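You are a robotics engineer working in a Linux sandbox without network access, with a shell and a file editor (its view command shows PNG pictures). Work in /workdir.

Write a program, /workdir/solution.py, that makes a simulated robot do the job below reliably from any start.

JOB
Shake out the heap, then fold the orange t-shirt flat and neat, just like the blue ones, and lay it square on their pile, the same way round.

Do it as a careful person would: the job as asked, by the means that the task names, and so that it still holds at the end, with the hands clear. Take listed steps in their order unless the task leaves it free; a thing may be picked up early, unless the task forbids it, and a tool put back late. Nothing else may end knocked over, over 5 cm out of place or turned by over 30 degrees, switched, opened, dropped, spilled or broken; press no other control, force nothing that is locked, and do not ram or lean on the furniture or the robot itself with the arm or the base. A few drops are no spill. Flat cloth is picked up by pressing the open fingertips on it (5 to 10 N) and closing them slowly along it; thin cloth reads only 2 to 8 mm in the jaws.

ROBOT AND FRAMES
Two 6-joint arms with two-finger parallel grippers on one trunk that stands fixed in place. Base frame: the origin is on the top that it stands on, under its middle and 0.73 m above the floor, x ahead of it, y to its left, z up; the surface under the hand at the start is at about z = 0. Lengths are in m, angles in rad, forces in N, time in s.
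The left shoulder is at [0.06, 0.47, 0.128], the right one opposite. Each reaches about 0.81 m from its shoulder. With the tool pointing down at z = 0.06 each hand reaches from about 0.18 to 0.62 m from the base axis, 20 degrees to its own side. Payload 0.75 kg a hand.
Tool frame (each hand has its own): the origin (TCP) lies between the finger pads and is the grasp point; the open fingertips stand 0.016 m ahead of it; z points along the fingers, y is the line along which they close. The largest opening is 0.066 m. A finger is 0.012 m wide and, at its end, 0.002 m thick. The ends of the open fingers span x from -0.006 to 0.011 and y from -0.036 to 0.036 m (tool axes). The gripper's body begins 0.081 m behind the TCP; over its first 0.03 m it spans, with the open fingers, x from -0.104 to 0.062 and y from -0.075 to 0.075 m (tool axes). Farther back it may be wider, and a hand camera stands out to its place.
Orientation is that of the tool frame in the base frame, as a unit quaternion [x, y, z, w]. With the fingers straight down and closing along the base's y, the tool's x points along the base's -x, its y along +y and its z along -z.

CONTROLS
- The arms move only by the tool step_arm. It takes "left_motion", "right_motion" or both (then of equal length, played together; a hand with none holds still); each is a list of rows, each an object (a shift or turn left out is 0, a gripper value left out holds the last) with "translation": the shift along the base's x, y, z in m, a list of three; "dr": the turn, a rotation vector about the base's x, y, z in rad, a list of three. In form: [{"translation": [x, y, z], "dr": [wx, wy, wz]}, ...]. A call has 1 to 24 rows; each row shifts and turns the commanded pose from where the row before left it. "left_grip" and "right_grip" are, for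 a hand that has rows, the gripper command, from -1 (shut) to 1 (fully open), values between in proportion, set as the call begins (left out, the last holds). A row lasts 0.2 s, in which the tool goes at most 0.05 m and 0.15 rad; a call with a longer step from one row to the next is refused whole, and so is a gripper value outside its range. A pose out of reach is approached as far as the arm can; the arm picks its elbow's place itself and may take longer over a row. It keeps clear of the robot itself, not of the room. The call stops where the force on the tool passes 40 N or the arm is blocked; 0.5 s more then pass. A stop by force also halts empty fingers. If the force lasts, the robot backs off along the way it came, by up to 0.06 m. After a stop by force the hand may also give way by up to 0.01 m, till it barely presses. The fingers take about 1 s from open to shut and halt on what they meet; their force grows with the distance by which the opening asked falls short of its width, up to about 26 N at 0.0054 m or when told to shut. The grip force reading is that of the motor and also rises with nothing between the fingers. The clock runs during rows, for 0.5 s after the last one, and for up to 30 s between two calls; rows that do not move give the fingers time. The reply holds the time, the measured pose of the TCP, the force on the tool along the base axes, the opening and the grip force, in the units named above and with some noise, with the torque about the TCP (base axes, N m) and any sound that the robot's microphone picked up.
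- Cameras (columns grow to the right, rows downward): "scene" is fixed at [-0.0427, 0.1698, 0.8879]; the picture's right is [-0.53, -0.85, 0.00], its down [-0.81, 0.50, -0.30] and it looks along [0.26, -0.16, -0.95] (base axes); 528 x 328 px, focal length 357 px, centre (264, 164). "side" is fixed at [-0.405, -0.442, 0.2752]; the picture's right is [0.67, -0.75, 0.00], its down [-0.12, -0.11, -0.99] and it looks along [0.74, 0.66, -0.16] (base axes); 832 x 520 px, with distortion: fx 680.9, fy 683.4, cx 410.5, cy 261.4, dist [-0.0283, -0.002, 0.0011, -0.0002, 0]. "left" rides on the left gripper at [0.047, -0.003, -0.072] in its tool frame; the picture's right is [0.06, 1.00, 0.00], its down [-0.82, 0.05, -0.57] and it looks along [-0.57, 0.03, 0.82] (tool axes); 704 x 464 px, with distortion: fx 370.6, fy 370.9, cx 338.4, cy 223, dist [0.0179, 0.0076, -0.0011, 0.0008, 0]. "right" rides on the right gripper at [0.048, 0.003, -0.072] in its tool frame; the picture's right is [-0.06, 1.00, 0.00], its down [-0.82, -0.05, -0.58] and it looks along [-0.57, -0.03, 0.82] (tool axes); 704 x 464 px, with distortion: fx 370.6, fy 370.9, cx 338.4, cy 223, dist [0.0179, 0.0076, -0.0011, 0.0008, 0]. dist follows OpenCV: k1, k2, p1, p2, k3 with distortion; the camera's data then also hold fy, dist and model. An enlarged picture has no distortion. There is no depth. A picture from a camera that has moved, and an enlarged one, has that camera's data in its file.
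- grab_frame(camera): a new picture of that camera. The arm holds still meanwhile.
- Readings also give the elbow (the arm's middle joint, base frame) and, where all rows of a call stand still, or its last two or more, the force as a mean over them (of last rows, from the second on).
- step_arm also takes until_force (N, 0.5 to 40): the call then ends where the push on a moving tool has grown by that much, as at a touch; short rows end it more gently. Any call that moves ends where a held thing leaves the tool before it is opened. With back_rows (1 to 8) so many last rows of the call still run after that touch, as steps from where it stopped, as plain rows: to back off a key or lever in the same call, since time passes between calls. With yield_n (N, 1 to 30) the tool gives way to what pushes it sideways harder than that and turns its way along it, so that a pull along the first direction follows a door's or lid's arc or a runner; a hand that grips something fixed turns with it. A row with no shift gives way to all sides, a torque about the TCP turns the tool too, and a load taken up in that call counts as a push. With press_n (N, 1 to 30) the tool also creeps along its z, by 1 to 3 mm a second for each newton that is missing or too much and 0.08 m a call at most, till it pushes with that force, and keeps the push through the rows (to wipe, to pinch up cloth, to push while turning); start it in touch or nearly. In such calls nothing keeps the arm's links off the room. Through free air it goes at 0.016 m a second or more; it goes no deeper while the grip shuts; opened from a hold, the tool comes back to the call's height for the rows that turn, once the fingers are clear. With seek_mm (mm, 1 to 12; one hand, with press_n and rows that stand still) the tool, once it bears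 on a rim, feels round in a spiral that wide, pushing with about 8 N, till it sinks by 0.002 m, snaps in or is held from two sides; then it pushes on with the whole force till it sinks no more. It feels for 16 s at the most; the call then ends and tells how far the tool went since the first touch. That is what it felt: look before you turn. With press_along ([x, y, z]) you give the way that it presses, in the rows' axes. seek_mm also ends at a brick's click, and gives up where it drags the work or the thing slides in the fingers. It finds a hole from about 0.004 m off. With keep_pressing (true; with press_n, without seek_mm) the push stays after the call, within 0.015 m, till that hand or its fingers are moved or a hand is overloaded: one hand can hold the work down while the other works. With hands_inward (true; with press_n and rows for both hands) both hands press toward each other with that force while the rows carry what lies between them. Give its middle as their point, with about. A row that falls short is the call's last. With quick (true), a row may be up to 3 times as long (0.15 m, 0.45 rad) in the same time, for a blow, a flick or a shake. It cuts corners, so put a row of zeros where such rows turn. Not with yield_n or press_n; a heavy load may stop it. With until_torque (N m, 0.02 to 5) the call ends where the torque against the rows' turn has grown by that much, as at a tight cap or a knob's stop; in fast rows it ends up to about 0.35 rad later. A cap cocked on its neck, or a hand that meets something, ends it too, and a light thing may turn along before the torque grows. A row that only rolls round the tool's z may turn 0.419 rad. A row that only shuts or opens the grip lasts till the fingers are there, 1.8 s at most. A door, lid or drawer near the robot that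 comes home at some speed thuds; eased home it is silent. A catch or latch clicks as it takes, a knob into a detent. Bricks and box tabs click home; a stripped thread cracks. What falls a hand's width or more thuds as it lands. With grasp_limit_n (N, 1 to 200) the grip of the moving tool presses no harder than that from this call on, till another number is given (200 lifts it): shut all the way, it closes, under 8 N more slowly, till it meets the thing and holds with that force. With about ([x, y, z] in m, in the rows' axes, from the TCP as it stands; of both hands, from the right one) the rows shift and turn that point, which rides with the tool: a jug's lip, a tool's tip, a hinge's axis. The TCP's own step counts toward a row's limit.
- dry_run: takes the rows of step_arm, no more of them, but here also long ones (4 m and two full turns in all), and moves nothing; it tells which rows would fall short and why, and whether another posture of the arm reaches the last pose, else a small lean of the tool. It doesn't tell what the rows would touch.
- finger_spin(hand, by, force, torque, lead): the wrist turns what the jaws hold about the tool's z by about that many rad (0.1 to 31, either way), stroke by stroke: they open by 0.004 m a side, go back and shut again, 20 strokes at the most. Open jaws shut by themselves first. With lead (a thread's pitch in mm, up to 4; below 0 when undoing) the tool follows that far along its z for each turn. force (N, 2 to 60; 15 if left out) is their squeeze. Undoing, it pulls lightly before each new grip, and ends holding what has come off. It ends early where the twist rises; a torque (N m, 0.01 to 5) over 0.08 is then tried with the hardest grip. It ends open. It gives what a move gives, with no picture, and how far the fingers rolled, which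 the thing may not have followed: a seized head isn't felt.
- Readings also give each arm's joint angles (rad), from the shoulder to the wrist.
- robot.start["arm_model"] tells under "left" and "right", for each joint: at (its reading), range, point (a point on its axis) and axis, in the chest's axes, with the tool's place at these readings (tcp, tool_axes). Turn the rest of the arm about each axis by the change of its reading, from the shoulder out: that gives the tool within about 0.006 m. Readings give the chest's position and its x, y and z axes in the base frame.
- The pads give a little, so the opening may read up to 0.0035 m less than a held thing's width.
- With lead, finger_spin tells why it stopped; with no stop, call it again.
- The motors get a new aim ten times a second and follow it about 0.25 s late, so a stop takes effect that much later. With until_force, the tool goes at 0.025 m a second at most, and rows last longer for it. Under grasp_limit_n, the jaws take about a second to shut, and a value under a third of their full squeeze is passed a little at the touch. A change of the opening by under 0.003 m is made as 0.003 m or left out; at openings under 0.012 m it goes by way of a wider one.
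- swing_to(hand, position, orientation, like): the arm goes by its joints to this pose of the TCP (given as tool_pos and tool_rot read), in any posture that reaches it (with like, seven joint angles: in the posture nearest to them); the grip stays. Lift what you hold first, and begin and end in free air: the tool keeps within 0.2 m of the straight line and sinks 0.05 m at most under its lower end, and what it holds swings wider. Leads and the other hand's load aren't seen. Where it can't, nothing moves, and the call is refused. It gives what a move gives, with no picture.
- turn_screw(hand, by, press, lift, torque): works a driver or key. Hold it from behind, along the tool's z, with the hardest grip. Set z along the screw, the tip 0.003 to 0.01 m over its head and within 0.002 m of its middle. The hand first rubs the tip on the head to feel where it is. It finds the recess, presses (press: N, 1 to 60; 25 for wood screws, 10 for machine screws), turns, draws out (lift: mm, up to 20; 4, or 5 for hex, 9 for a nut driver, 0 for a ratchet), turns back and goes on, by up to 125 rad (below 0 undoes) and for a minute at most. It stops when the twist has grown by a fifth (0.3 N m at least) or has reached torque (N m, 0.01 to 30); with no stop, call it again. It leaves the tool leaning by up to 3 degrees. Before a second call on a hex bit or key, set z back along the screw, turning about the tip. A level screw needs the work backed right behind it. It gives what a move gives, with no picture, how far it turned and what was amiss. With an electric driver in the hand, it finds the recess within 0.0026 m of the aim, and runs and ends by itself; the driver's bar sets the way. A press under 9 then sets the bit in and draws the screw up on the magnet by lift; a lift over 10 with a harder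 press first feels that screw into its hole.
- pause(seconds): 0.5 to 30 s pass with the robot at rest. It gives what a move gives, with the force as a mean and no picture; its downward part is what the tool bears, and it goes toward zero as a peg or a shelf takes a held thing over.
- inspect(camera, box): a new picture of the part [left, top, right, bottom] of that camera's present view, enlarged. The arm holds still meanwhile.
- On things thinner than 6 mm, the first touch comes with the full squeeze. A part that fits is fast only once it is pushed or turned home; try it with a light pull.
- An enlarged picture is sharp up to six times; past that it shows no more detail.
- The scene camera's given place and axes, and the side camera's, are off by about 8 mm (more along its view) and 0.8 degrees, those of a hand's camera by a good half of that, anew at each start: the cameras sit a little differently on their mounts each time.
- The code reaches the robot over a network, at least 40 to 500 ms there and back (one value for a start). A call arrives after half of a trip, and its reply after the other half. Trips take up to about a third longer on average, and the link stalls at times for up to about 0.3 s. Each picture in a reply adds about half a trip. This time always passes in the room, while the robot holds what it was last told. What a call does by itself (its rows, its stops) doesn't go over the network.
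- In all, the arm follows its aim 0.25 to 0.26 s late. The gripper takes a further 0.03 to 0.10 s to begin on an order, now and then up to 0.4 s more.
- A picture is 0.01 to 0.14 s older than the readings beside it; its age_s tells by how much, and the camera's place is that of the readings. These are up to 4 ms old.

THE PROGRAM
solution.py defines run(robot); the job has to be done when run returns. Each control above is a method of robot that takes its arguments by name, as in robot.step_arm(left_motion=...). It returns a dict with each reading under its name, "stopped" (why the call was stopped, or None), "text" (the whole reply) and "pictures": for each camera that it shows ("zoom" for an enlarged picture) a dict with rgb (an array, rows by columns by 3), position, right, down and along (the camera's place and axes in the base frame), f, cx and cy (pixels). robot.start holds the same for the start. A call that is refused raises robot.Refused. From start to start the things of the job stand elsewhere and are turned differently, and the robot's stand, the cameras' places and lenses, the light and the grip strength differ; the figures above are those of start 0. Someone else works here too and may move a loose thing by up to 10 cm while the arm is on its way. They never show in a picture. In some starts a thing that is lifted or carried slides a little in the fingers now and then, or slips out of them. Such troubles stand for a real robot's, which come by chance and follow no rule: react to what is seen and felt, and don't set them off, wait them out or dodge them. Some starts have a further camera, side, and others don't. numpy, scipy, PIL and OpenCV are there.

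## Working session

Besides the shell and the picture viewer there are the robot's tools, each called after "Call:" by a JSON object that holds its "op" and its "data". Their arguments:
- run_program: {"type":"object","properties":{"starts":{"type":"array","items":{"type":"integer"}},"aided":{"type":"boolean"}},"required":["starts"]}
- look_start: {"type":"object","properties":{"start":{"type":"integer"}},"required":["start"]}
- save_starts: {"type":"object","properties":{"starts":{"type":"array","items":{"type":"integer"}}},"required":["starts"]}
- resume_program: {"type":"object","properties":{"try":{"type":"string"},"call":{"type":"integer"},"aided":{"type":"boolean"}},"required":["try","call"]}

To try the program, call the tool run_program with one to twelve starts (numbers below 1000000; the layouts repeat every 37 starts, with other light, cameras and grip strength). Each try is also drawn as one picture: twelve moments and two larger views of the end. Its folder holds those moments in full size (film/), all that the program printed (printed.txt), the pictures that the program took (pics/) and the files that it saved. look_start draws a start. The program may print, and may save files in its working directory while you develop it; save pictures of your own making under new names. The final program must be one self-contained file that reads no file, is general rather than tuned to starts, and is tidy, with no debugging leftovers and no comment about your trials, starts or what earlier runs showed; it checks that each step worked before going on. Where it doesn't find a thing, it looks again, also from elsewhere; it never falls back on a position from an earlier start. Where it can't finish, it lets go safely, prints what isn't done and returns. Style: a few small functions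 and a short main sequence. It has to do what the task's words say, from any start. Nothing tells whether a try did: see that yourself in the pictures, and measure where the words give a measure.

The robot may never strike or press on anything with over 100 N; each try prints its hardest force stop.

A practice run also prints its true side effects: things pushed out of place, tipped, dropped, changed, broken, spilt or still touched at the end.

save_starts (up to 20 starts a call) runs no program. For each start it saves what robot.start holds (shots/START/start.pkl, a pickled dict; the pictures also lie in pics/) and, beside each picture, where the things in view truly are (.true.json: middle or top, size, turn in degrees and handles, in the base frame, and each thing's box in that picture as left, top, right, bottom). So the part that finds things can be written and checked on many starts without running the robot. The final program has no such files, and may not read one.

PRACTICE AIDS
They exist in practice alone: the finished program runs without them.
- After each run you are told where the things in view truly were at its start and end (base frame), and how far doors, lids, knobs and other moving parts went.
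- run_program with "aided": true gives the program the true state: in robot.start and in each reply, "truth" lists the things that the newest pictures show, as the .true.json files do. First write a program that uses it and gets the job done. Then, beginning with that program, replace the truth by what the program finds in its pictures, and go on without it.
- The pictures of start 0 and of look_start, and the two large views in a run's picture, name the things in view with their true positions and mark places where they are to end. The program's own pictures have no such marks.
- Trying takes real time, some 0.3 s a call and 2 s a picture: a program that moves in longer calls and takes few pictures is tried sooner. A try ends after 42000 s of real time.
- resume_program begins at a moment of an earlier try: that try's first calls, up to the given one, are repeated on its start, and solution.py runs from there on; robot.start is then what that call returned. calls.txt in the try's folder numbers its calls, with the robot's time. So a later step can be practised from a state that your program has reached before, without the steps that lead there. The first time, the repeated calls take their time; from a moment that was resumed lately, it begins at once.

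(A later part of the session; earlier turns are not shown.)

View /workdir/pics/m0.png

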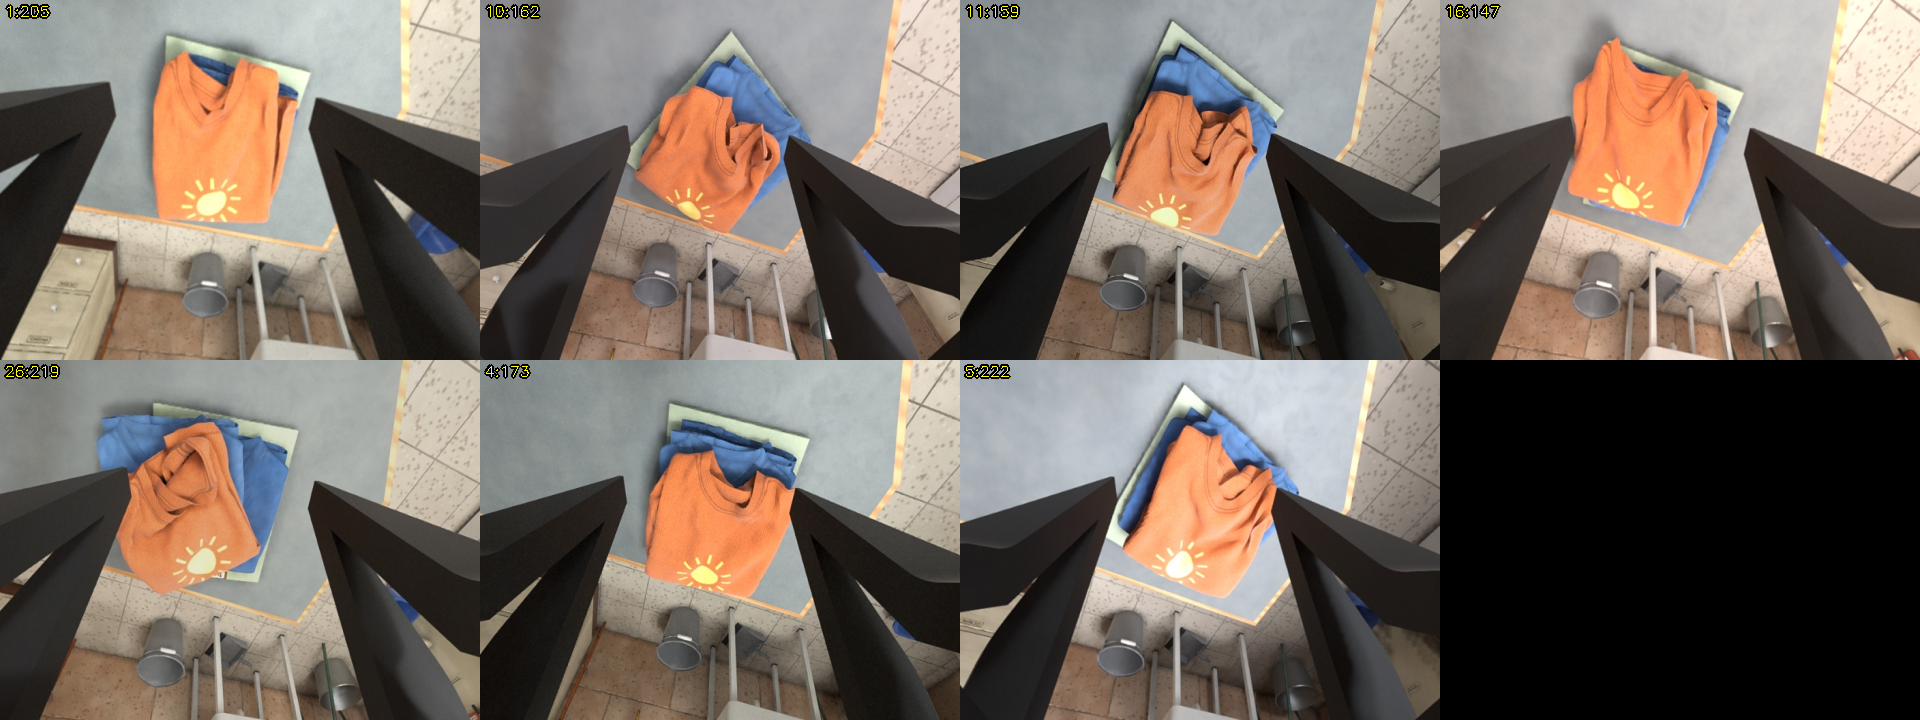

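```bash
cd /workdir && ls dev keep runs | head -150 && wc -l dev/job.py
```

```text
dev:
__pycache__
batch.py
brief.py
core.py
ed.py
end.py
exp1.py
fake.py
fits.py
job.py
job_v10_037.py
job_v11_039.py
job_v12_040.py
job_v13_041.py
job_v1_foldhang.py
job_v2_openhang.py
job_v3.py
job_v4_foldside.py
job_v5_open2.py
job_v6_pins.py
job_v7_dprime.py
job_v8_031.py
job_v9_032.py
judge.py
keep
kin.py
landcheck.py
last
lg
piles.json
pk.py
pv.py
resume.py
seq.py
shape.py
spy.py
strip.py
tr.py
tt.py
viz.py
z.py

keep:
040_start0
040_start1
040_start10
040_start15
040_start16
040_start2
040_start22
040_start3
040_start5
040_start6
040_start7
040_start8
041_start0
041_start10
041_start15
041_start16
041_start18
041_start2
041_start20
041_start24
041_start26
041_start3
041_start5
041_start7
042_start0
042_start1
042_start10
042_start11
042_start13
042_start16
042_start21
042_start26
042_start3
042_start4
042_start5
042_start9

runs:
004_start22
005_start0
005_start12
005_start16
005_start26
005_start3
005_start5
006_start12
006_start15
006_start22
006_start3
006_start6
006_start9
007_start0
007_start12
007_start15
007_start19
007_start22
007_start24
007_start3
007_start31
007_start4
007_start5
007_start6
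007_start9
008_start0
008_start12
008_start15
008_start19
008_start22
008_start24
008_start3
008_start4
008_start6
008_start9
009_start0
010_start0
011_start0
012_start0
013_start0
014_start0
015_start0
016_start0
017_start0
018_start0
019_start22
020_start0
021_start0
022_start0
023_start0
024_start0
025_start0
026_start0
027_start0
028_start0
029_start0
029_start1
029_start10
029_start12
029_start15
029_start2
029_start23
029_start26
029_start3
029_start31
029_start5
029_start9
030_start0
1001 dev/job.py
```

```bash
cd /workdir && sed -n 1,520p dev/job.py
```

```text
"""Shake out the orange t-shirt, fold it like the blue ones and lay it on their pile."""
from collections import namedtuple
from contextlib import suppress
from functools import partial

import cv2
import numpy as np
from numpy.linalg import norm
from scipy import ndimage, stats
from scipy.spatial.transform import Rotation

HANDS = ("left", "right")
OTHER = {"left": "right", "right": "left"}
SIDE = {"left": 1.0, "right": -1.0}
SHOULDER = {h: np.array([0.06, 0.47 * SIDE[h], 0.128]) for h in HANDS}
LIMB, HAND_LENGTH, TIP, FULL_GAP = 0.303, 0.216, 0.016, 0.066
FARTHEST, WRIST_REACH, WRIST_BEND, WRIST_ROLL = 0.803, 0.58, (0.18, 2.0), 2.8

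# Pictures are resampled onto this map of the table.
CELL = 0.002
GRID = np.stack(np.meshgrid(np.arange(0.9, -0.2, -CELL), np.arange(0.6, -0.5, -CELL), indexing="ij"), -1)

# The flat shirt, as (across, toward the hem) from its middle.
HALF_WIDTH, PILE_TOP, RUN_UP = 0.102, 0.053, 0.34
HALF = np.array([(0.03, -0.222), (0.058, -0.236), (0.16, -0.191), (0.268, -0.128), (0.215, -0.031),
                 (0.173, -0.041), (0.173, 0.236)])
OUTLINE = np.vstack([HALF, HALF[::-1] * (-1, 1)])
HOLDS = np.array([(0.16, 0.22), (0.246, -0.122)])  # hem corner, sleeve tip
SKEW = {"left": 0.65, "right": -0.12}  # of the hands that lay the folded shirt down
PILE_SIZE = np.array([0.21, 0.235])
FOLDED = np.array([(0.06, -0.109), (0.1, -0.094), (0.101, 0.05), (0.095, 0.115)])


class Setback(Exception):
    """A step did not work out."""


def note(*a): pass


def require(condition, complaint):
    if not condition:
        raise Setback(complaint)


# ---------------------------------------------------------------- geometry

def at(xy, z):
    return np.array([xy[0], xy[1], z])


def direction(v):
    return np.arctan2(v[1], v[0])


def heading(angle):
    return np.stack([np.cos(angle), np.sin(angle)], -1)


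def turned(points, angle):
    return points[..., :1] * heading(angle) + points[..., 1:] * heading(angle + np.pi / 2)


def reach(hand, xy):
    return norm(xy - SHOULDER[hand][:2], axis=-1)


def along(polygon, step):
    return np.vstack([np.linspace(p, q, 1 + int(norm(q - p) / step), endpoint=False)
                      for p, q in zip(polygon, np.roll(polygon, -1, 0))])


class Site(namedtuple("Site", "middle angle hem_hand")):
    """A shirt lying crosswise before the robot, its hem toward one hand."""

    def point(self, away, toward_hem):
        return self.middle + turned(np.array([away, toward_hem * SIDE[self.hem_hand]]), self.angle)

    def local(self, xy):
        return turned(xy - self.middle, -self.angle) * (1, SIDE[self.hem_hand])

    def distance(self):
        return np.sum(self.middle * heading(self.angle), -1)

    def yaw(self, hand):
        return self.angle - SIDE[hand] * np.pi / 2

    def holds(self):
        return zip((self.hem_hand, OTHER[self.hem_hand]), HOLDS)


# ---------------------------------------------------------------- pictures

def cells(points):
    return np.rint((GRID[0, 0] - points) / CELL).astype(np.int32)


def sample(field, points):
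    i = np.clip(cells(points), 0, np.array(field.shape) - 1)
    return field[i[..., 0], i[..., 1]]


def filled(polygon):
    return cv2.fillPoly(np.zeros(GRID.shape[:2], np.uint8), [cells(polygon)[:, ::-1].copy()], 1) > 0


def depth_in(mask):
    """Distance from the mask's edge, positive inside."""
    inside, outside = (cv2.distanceTransform(m.astype(np.uint8), cv2.DIST_L2, 5).clip(0.5, 999) for m in (mask, ~mask))
    return (inside - outside) * CELL


def grown(mask, by):
    return depth_in(mask) > -by


def area(mask):
    return mask.sum() * CELL ** 2


def largest(mask):
    labels, count = ndimage.label(ndimage.binary_opening(mask, iterations=2))
    return ndimage.binary_fill_holes(labels == 1 + np.argmax(np.bincount(labels.ravel(), minlength=2)[1:]))


def further_in(mask, xy, by):
    points = GRID[mask]
    distances = norm(points - xy, axis=1)
    return xy + by * heading(direction(points[distances < distances.min() + 0.05].mean(0) - xy))


def project(pic, points):
    d = points - pic["position"]
    depth = np.maximum(d @ pic["along"], 1e-3)
    x, y = d @ pic["right"] / depth, d @ pic["down"] / depth
    k1, k2 = pic.get("dist", (0, 0))[:2]
    r = np.minimum(x * x + y * y, 4)
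    k = 1 + r * (k1 + r * k2)
    return np.stack([pic["cx"] + pic["f"] * x * k, pic["cy"] + pic.get("fy", pic["f"]) * y * k], -1)


def top_view(pic, z=0.005, part=True):
    """The picture (or a part of it) as a map of the plane at height z; black where it shows nothing."""
    uv = project(pic, np.dstack([GRID, np.full(GRID.shape[:2], z)])).astype(np.float32) - 0.5
    return cv2.remap(np.maximum(pic["rgb"], 1) * part, uv[..., 0], uv[..., 1], cv2.INTER_LINEAR)


def channels(view):
    return cv2.GaussianBlur(view.astype(np.float32), (0, 0), 0.7).transpose(2, 0, 1)


def orange(view):
    r, g, b = channels(view)
    return (r > 0.98 * g) & (r > 1.7 * b) & (r > 35)


def blue(view):
    r, g, b = channels(view)
    return (b > 1.45 * r) & (b > 1.17 * g) & (b > 20)


def shows_print(view, cloth):
    r, g, b = channels(view)
    return area((g > 0.72 * r) & (g > 1.5 * b) & grown(cloth, -0.01)) > 2e-4


def free_table(view, cloth):
    """The plain surface that the cloth lies on."""
    log = np.log(view.astype(np.float32) + 12)
    slope = np.max([ndimage.gaussian_gradient_magnitude(log[..., c], 1.5) for c in range(3)], 0)
    plain = ((slope < 0.03) | grown(cloth, 0.022)) & view.any(2)
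    labels, _ = ndimage.label(ndimage.binary_opening(plain, iterations=4))
    return grown(grown(labels == np.bincount(labels[cloth]).argmax(), 0.012), -0.006)


# ---------------------------------------------------------------- the shirt's outline
# A fit is (x, y, turn, fold normal, fold distance): the flat shirt, folded over along at most one line.

MAP_MIDDLE = GRID.mean((0, 1))
PATTERN = depth_in(filled(OUTLINE + MAP_MIDDLE))
RIM = along(OUTLINE, 0.03)


def past_fold(fit, q):
    normal = heading(fit[..., 3:4])
    return q[..., :1] * normal[..., :1] + q[..., 1:] * normal[..., 1:] - fit[..., None, 4:], normal


def placed(fit, q):
    d, normal = past_fold(fit, q)
    return turned(q - 2 * np.maximum(d, 0) * normal, fit[..., 2:3]) + fit[..., None, :2]


def fit_depth(fit, points):
    q = turned(points - fit[..., None, :2], -fit[..., 2:3])
    d, normal = past_fold(fit, q)
    layers = sample(PATTERN, q + MAP_MIDDLE), sample(PATTERN, q - 2 * d * normal + MAP_MIDDLE)
    return np.minimum(-d[..., 0], np.maximum(*layers))


def search(cost, seeds, spread, breadth=300, rounds=50):
    """Minimise cost by shrinking random steps from the best of the seeds."""
    rng, costs = np.random.default_rng(0), cost(seeds)
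    for keep, scale in zip(np.geomspace(breadth, 6, rounds).astype(int), np.geomspace(1, 0.05, rounds)):
        seeds, costs = seeds[np.argsort(costs)[:keep]], np.sort(costs)[:keep]
        trials = seeds + rng.normal(size=(max(3, breadth // keep), *seeds.shape)) * spread * scale
        trials, costs = np.vstack([seeds[None], trials]), np.vstack([costs, cost(trials)])
        seeds, costs = trials[costs.argmin(0), np.arange(len(seeds))], costs.min(0)
    return seeds[costs.argmin()], costs.min()


def misfit(*distances):
    return sum(np.log1p((d / 0.008) ** 2).mean(-1) for d in distances)


def edge_points(mask, hidden):
    """Points picked at random from the visible part of the mask's edge."""
    return np.random.default_rng(0).permutation(GRID[mask & ~ndimage.binary_erosion(mask) & ~grown(hidden & ~mask, 0.006)])[:200]


def fit_shirt(cloth, hidden, site=None, fold=1.0):
    """The best fit to the cloth's silhouette; given a site, that of a shirt lying about there, its near side folded at fold."""
    edge, outside = edge_points(cloth, hidden)[:130], np.maximum(-depth_in(cloth | hidden), 0)
    require(len(edge) > 50, "too little of the shirt's edge is in view")

    def cost(fit):
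        return misfit(fit_depth(fit, edge), sample(outside, placed(fit, RIM)))
    if site:
        guesses = (np.array([[*site.middle, site.angle + flip + turn, np.pi - flip, fold] for turn in np.linspace(-0.4, 0.4, 61)]) for flip in (0, np.pi))
        fits = [search(cost, seeds, [0.02, 0.02, 0.08, 0.06, 0.012], 60) for seeds in guesses]
        return min(fits, key=lambda f: f[1] + 0.3 * (site_of(f[0]).hem_hand != site.hem_hand))
    seeds = np.random.default_rng(0).uniform([-0.04, -0.04, 0, 0, 0], [0.04, 0.04, 2 * np.pi, 2 * np.pi, 0.55], (12000, 5))
    seeds[:, 4] **= 2
    seeds[:, :2] += GRID[cloth].mean(0) - placed(seeds, 0.75 * RIM).mean(1)
    return search(cost, seeds, [0.02, 0.02, 0.15, 0.2, 0.025], 700)


def flaw(cloth, hidden, fit, cost):
    """How far the cloth is from lying as flat as the fit (1 is good enough), and whether more so at the hem."""
    missing = np.maximum(-sample(depth_in(cloth | hidden), placed(fit, RIM)), 0)
    allowed = np.where(RIM[:, 1] > 0, 0.024, 0.014)
    return max(cost / 0.5, (missing / allowed)[abs(RIM[:, 0]) < 0.13].max()), missing @ np.sign(RIM[:, 1] - 0.03) > 0


def site_of(fit):
    return Site(fit[:2], np.arctan(np.tan(fit[2])), "left" if np.cos(fit[2]) > 0 else "right")


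# ---------------------------------------------------------------- the table

def aligned(pic, edge, guess):
    """The turn of the camera, close to the guess, that brings the cloth's edge in its picture onto these points."""
    view, place = top_view(pic, part=pic["clear"]), pic["position"]
    rays = np.c_[edge, np.full(len(edge), 0.005)] - place
    depth = depth_in(orange(view))

    def shown(turn):
        d = rays - np.cross(turn[..., None, :], rays)
        return place[:2] + d[..., :2] * rays[:, 2:] / d[..., 2:]
    rays = rays[sample(depth_in(view.any(2)), shown(guess)) > 0.03]
    if len(rays) < 15:
        return guess
    seeds = guess + np.random.default_rng(0).normal(0, 0.04, (1500, 3))
    return search(lambda turn: misfit(sample(depth, shown(turn))) + 30 * np.sum((turn - guess) ** 2, -1), seeds, 0.015, 60, 25)[0]


def blended(view, extra):
    """The view, with what it misses taken from the extra one."""
    valid = grown(extra.any(2), -0.006)
    both = valid & view.any(2)
    weight = np.where(valid, np.clip(depth_in(view.any(2)) / 0.03, 0, 1), 1)[..., None]
    return weight * view + (1 - weight) * extra * np.median(view[both] / np.maximum(extra[both], 1), 0)


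class Table:
    """A map of the table from the scene camera, filled in from a hand's camera where that shows too little."""

    def __init__(self, arms):
        self.arms, self.turns, self.clutter = arms, {h: np.zeros(3) for h in HANDS}, GRID[..., 0] < -0.03
        heap, view = self.look(whole=True)
        self.clutter = grown(orange(view) & ~grown(heap, 0.016), 0.004)
        self.seen = depth_in(view.any(2))
        self.free = free_table(view, heap)
        self.room = np.min([depth_in(self.free | (self.seen < 0.012)), norm(GRID, axis=2) - 0.05,
                            *(reach(h, GRID) - 0.11 for h in HANDS)], 0)
        self.shaking_site = self.best_site(self.lacks_to_shake, "left")
        self.sites = {h: self.best_site(self.lacks_to_fold, h) for h in HANDS}

    def look(self, whole=False):
        """The cloth's mask and the map."""
        view = top_view(self.arms.robot.grab_frame(camera="scene")["pictures"]["scene"])
        cloth, unseen = largest(orange(view) & ~self.clutter), ~view.any(2)
        wanted = grown(cloth, 0.01) | (whole or area(cloth) < 0.003) & (norm(GRID - (0.22, 0), axis=2) < 0.22)
        for hand in HANDS:
            if area(wanted & unseen & (SIDE[hand] * GRID[..., 1] > 0)) > 0.0004 and not self.arms.holds(hand):
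                view = blended(view, self.from_above(hand, edge_points(cloth, unseen)))
                cloth, unseen = largest(orange(view) & ~self.clutter), ~view.any(2)
        require(area(cloth) > 0.003, "the orange shirt is not in view")
        return cloth, view

    def from_above(self, hand, edge):
        arms, side = self.arms, SIDE[hand]
        with suppress(Setback):
            arms.go({hand: [arms.pose(hand, (0.34, 0.31 * side) - arms.offset[hand], 0.5, -3.1 * side, (0.68, -0.3 * side))]}, FULL_GAP, 0.1)
        pic = arms.picture(hand)
        arms.go({hand: [arms.parked(hand)]}, step=0.1)
        self.turns[hand] = aligned(pic, edge, self.turns[hand])
        note("turn", hand, self.turns[hand].round(3))
        pic.update({axis: Rotation.from_rotvec(self.turns[hand]).apply(pic[axis]) for axis in ("right", "down", "along")})
        return top_view(pic, part=pic["clear"])

    def hidden(self, cloth, view):
        """Where the map tells nothing of the cloth: off the free table, out of view or under an arm."""
        return grown(~self.free | (view.max(2) < 0.6 * np.median(view[self.free & ~cloth & view.any(2)])), 0.006)

    def best_site(self, lacks, hem_hand):
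        def cost(p):
            return np.sum(np.maximum(list(lacks(Site(p[..., :2], p[..., 2], hem_hand))), 0) ** 2, 0) + 1e-3 * p[..., 2] ** 2
        seeds = np.random.default_rng(0).uniform([0.1, -0.2, -0.8], [0.4, 0.2, 0.8], (2000, 3))
        p, c = search(cost, seeds, [0.01, 0.01, 0.05], 40, 20)
        note("site", hem_hand, p.round(3), round(c * 1000, 1))
        return Site(p[:2], p[2], hem_hand)

    def cramped(self, site, outline, ends):
        """By how much a shirt laid at the site lacks room or view, and the hands that lay it lack room or reach."""
        for q in outline:
            yield from (0.3 * (0.03 - sample(field, site.point(*q))) for field in (self.room, self.seen))
        for hand, (a, b) in ends:
            end = site.point(a, b)
            yield from (4 * (0.2 - reach(hand, end)), 4 * (0.15 - norm(end, axis=-1)), 0.4 * (0.05 - end[..., 0]),
                        0.5 * (reach(hand, site.point(RUN_UP, b)) - 0.66))

    def lacks_to_shake(self, site):
        yield from self.cramped(site, along(np.array([(-0.13, -0.27), (0.19, -0.1), (0.19, 0.1), (-0.13, 0.27)]), 0.06),
                                [("left", (-0.11, 0.24)), ("right", (-0.11, -0.24))])
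        yield from (9 * (0.18 - site.distance()), 0.2 * (site.distance() - 0.22))
        for hand in HANDS:
            sleeve = site.point(0.18, -0.03 * SIDE[hand])
            yield from (2 * (0.04 - sample(self.room, sleeve)), 2 * (reach(hand, sleeve) - 0.66))

    def lacks_to_fold(self, site):
        yield from self.cramped(site, RIM[RIM[:, 0] > -0.18][::2], [(h, (0.02 - a, b)) for h, (a, b) in site.holds()])
        yield from (0.02 - sample(self.room, site.point(a, b)) for a in (-0.11, 0.11) for b in np.linspace(-0.23, 0.23, 14))
        for hand, q in site.holds():
            yield from (4 * (0.035 - sample(self.room, site.point(*q))), reach(hand, site.point(*q)) - 0.56)
        yield from (3 * (reach(site.hem_hand, site.point(0.1, -0.18)) - 0.69),
                    3 * (reach(OTHER[site.hem_hand], site.point(0.08, 0.22)) - 0.72), 9 * (0.2 - site.distance()))

    def hold_near(self, cloth, hand, xy, depth=0.013):
        """The spot just inside the cloth's edge that the hand can pinch nearest to xy, and how far off it is."""
        points = GRID[cloth]
        misses = norm(points - xy, axis=1) + 2 * abs(depth_in(cloth)[cloth] - depth) + ~self.can_pinch(hand, points)
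        return points[misses.argmin()], misses.min()

    def can_pinch(self, hand, xy):
        return (sample(self.room, xy) > 0.005) & (abs(reach(hand, xy + self.arms.offset[hand]) - 0.445) < 0.275) & (norm(xy, axis=-1) > 0.11)


# ---------------------------------------------------------------- the arms
# A pose is (x, y, z, yaw, tilt x, tilt y): the fingertips' place, the heading across which they close,
# and the way and angle by which the fingers lean from straight down.

def tilted(tilt):
    return Rotation.from_rotvec(tilt @ np.array([(0, -1, 0), (1, 0, 0)]))


def fingers(tilt):
    return tilted(tilt).apply([0, 0, -1])


def moved(pose, by):
    return pose + np.pad(by, (0, 6 - len(by)))


def within_reach(arm, yaw, tilt):
    """The yaw and tilt nearest to those asked with which the fingertips get to arm from the shoulder."""
    leans, outward = np.linspace(-1, 2, 301), heading(direction(arm))
    tilts = np.multiply(tilt, np.clip((0.77 - norm(arm)) / 0.05, 0, 1)) + leans[:, None] * outward
    wrists = arm - HAND_LENGTH * fingers(tilts)
    span = norm(wrists, axis=1)
    slopes = np.arccos(wrists[:, 2] / span) + np.arccos(np.minimum(span / (2 * LIMB), 1))
    bends = np.pi - np.sum(tilts * heading(direction(wrists.T)), 1) - slopes
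    i = np.argmin(np.maximum(span - WRIST_REACH, 0) + abs(bends - np.clip(bends, *WRIST_BEND)) + 0.055 * abs(leans))
    _, elbow_axis, forearm = Rotation.from_euler("ZY", [direction(wrists[i]), slopes[i]]).as_matrix().T
    wrist_axis = tilted(-tilts[i]).apply(np.cross(forearm, fingers(tilts[i])) + 0.1 * elbow_axis)
    unrolled = direction([wrist_axis[1], -wrist_axis[0]])
    return unrolled if yaw is None else np.clip(yaw, unrolled - WRIST_ROLL, unrolled + WRIST_ROLL), *tilts[i]


def steps_between(start, end, count):
    """The TCP's shifts and turns along the way from one pose to another."""
    poses = np.linspace(start, end, count + 1)
    turns = tilted(poses[:, 4:]) * Rotation.from_rotvec(poses[:, 3:4] * (0, 0, 1))
    return np.diff(poses[:, :3] - TIP * fingers(poses[:, 4:]), axis=0), (turns[1:] * turns[:-1].inv()).as_rotvec()


class Arms:
    """Both arms, moved by the places of their fingertips."""

    def __init__(self, robot):
        self.robot, self.now = robot, robot.start
        self.aim = {h: self.measured(h) for h in HANDS}
        self.offset = {h: np.zeros(2) for h in HANDS}  # from the scene camera's map to each hand's own

    def measured(self, hand):
        turn, joints = Rotation.from_quat(self.now[hand + "_tool_rot"]), self.now[hand + "_joint angles"]
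        ahead = turn.apply([0, 0, 1])
        tilt = np.arctan2(norm(ahead[:2]), -ahead[2]) * heading(direction(ahead))
        yaw = np.unwrap([SIDE[hand] * (joints[-1] - joints[0]), direction((tilted(-tilt) * turn).apply([-1, 0, 0]))])[1]
        return np.array([*self.now[hand + "_tool_pos"] + TIP * ahead, yaw, *tilt])

    def tip(self, hand):
        return self.measured(hand)[:3] - at(self.offset[hand], 0)

    def holds(self, hand, least=0.0004):
        return least < self.now[hand + "_finger_gap"] < 0.025

    def pose(self, hand, xy, z, yaw=None, tilt=(0, 0)):
        tip = at(xy + self.offset[hand], z)
        return np.array([*tip, *within_reach(tip - SHOULDER[hand], yaw, tilt)])

    def withdrawn(self, hand, by):
        return moved(self.aim[hand], -by * fingers(self.aim[hand][4:]))

    def shifted(self, hand, by):
        x, y, z, yaw, *tilt = moved(self.aim[hand], by)
        return self.pose(hand, (x, y) - self.offset[hand], z, yaw, tilt)

    def parked(self, hand):
        return self.pose(hand, (0.29, 0.42 * SIDE[hand]), 0.18)

    def call(self, rows, ends, gap, **options):
        grips = {} if gap is None else {h + "_grip": 2 * gap / FULL_GAP - 1 for h in rows}
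        self.now = self.robot.step_arm(**{h + "_motion": r for h, r in rows.items()}, **grips, **options)
        pressed = np.array(options.get("press_along", (0, 0, 0)))
        for h in ends:
            pose = self.measured(h)
            ends[h] = moved(ends[h], ((pose - ends[h])[:3] @ pressed + 0.006) * pressed)
            sag = 0.01 if rows[h][-1]["translation"][2] < -0.01 else 0.05  # friction holds a rising arm low
            lag = np.clip(ends[h] - pose, (-0.01, -0.01, -0.01, -0.1, -0.1, -0.1), (0.01, 0.01, sag, 0.1, 0.1, 0.1))
            self.aim[h] = pose if self.now["stopped"] else pose + lag
        require(not self.now["stopped"], self.now["stopped"])
        require(all(norm((ends[h] - self.aim[h])[:2]) < 0.03 for h in ends), "an arm fell short of its aim")

    def go(self, paths, gap=None, step=0.049, **options):
        """Lead each hand through its list of poses, the hands keeping time with each other."""
        rows, poses = {h: [] for h in paths}, {h: [self.aim[h]] for h in paths}
        for i in range(max(map(len, paths.values()))):
            legs = {h: (poses[h][-1], path[min(i, len(path) - 1)]) for h, path in paths.items()}
            longest = 8 * norm([steps_between(*leg, 8) for leg in legs.values()], axis=3).max((0, 2))
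            count = 1 + int(max(longest / (step, max(0.145, 3 * step))))
            for h, leg in legs.items():
                rows[h] += [{"translation": d.tolist(), "dr": w.tolist()} for d, w in zip(*steps_between(*leg, count))]
                poses[h] += list(np.linspace(*leg, count + 1)[1:])
        if step > 0.05:
            options["quick"] = True
        for i in range(0, max(map(len, rows.values())), 24):
            self.call({h: rows[h][i:i + 24] for h in paths}, {h: poses[h][:i + 25][-1] for h in paths}, gap, **options)

    def carry(self, paths, **options):
        self.go(paths, **options)
        require(all(map(self.holds, paths)), "the cloth slipped from the fingers")

    def settle(self, poses):
        """Make up for what the soft joints have left of the way to these poses."""
        self.carry({h: 2 * [moved(self.aim[h], np.clip(pose - self.measured(h), -0.02, 0.02)[:3])] for h, pose in poses.items()})

    def apart(self):
        return (self.tip("left") - self.tip("right"))[:2]

    def tauten(self, hand, force=1):
        """Draw one hand away from the other until the cloth between them is taut."""
        before = norm(self.apart())
        self.carry({hand: 12 * [self.aim[hand]]}, press_n=force, press_along=at(SIDE[hand] * heading(direction(self.apart())), 0).tolist())
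        note("taut", hand, round(before, 3), round(norm(self.apart()), 3))

    def let_go(self, hands=HANDS, gap=0.035, brush=None):
        """Open the fingers and draw them back, or on by the shift brush to wipe the held edge flat; then park."""
        paths = {}
        for h in hands:
            back = -fingers(self.aim[h][4:])
            clear = 0.04 * back if brush is None else at(brush, 0.012)
            paths[h] = [self.shifted(h, by) for by in (0.001 * back, 0.002 * back, clear / 2, clear, clear + 0.01 * back + (0, 0, 0.06))] + [self.parked(h)]
        self.go(paths, gap, 0.09)

    def picture(self, hand):
        """The hand camera's picture, with a mask of the part that is clear of the fingers."""
        pic = dict(self.robot.grab_frame(camera=hand)["pictures"][hand])
        u, v = project(pic, self.measured(hand)[:3])
        rows, columns = np.indices(pic["rgb"].shape[:2])[..., None]
        between = (5 * self.now[hand + "_finger_gap"] - 0.06) * pic["f"] + 0.3 * np.maximum(rows - v, 0)
        return {**pic, "clear": (rows < v - 0.11 * pic["f"]) | (abs(columns - u) < between)}

    def sight(self, hand, xy, cloth, colour=orange, z=0.005):
        """Match the hand camera's view of the cloth near xy with the map, and so correct that hand's offset."""
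        pic = self.picture(hand)
        found = colour(top_view(pic, z))
        known = grown(top_view(pic, z, pic["clear"]).any(2), -0.003) & (norm(GRID - xy - self.offset[hand], axis=2) < 0.08)
        if found[known].sum() < 60:
            return
        steps = np.arange(-0.04, 0.041, CELL)
        shifts = np.stack(np.meshgrid(steps, steps), -1).reshape(-1, 2)
        wrong = (sample(cloth, GRID[known][::3] - self.offset[hand] - shifts[:, None]) != found[known][::3]).mean(1)
        best = np.argmin(wrong + 30 * np.sum(shifts ** 2, 1))
        slant = (xy + self.offset[hand] - pic["position"][:2]) / (pic["position"][2] - z)
        doubt = np.clip(norm(slant) - 0.7, 0, 1) * (shifts[best] @ slant) / (slant @ slant)  # seen aslant, raised cloth seems farther off
        if wrong[best] < 0.2:
            self.offset[hand] = np.clip(self.offset[hand] + shifts[best] - doubt * slant, -0.05, 0.05)
        note("sight", hand, xy.round(3), self.offset[hand].round(3), round(wrong[best], 3))

    def over(self, hand, spot, z, back=0.0):
        xy, yaw, *tilt = spot
        pose = self.pose(hand, xy, z, yaw, *tilt)
        if reach(hand, xy + self.offset[hand]) > 0.59:  # only fingers that close across their lean both meet the table
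            level = self.pose(hand, xy, z)[3]
            pose = self.pose(hand, xy, z, level + np.pi * np.fix((pose[3] - level) / 2.2), *tilt)
        return moved(pose, -back * fingers(pose[4:]))

    def hover(self, spots, gap, z=0.0):
        self.go({h: [self.over(h, s, z + up, 0.05) for up in (0.07, 0.025)] for h, s in spots.items()}, gap, 0.07)
```

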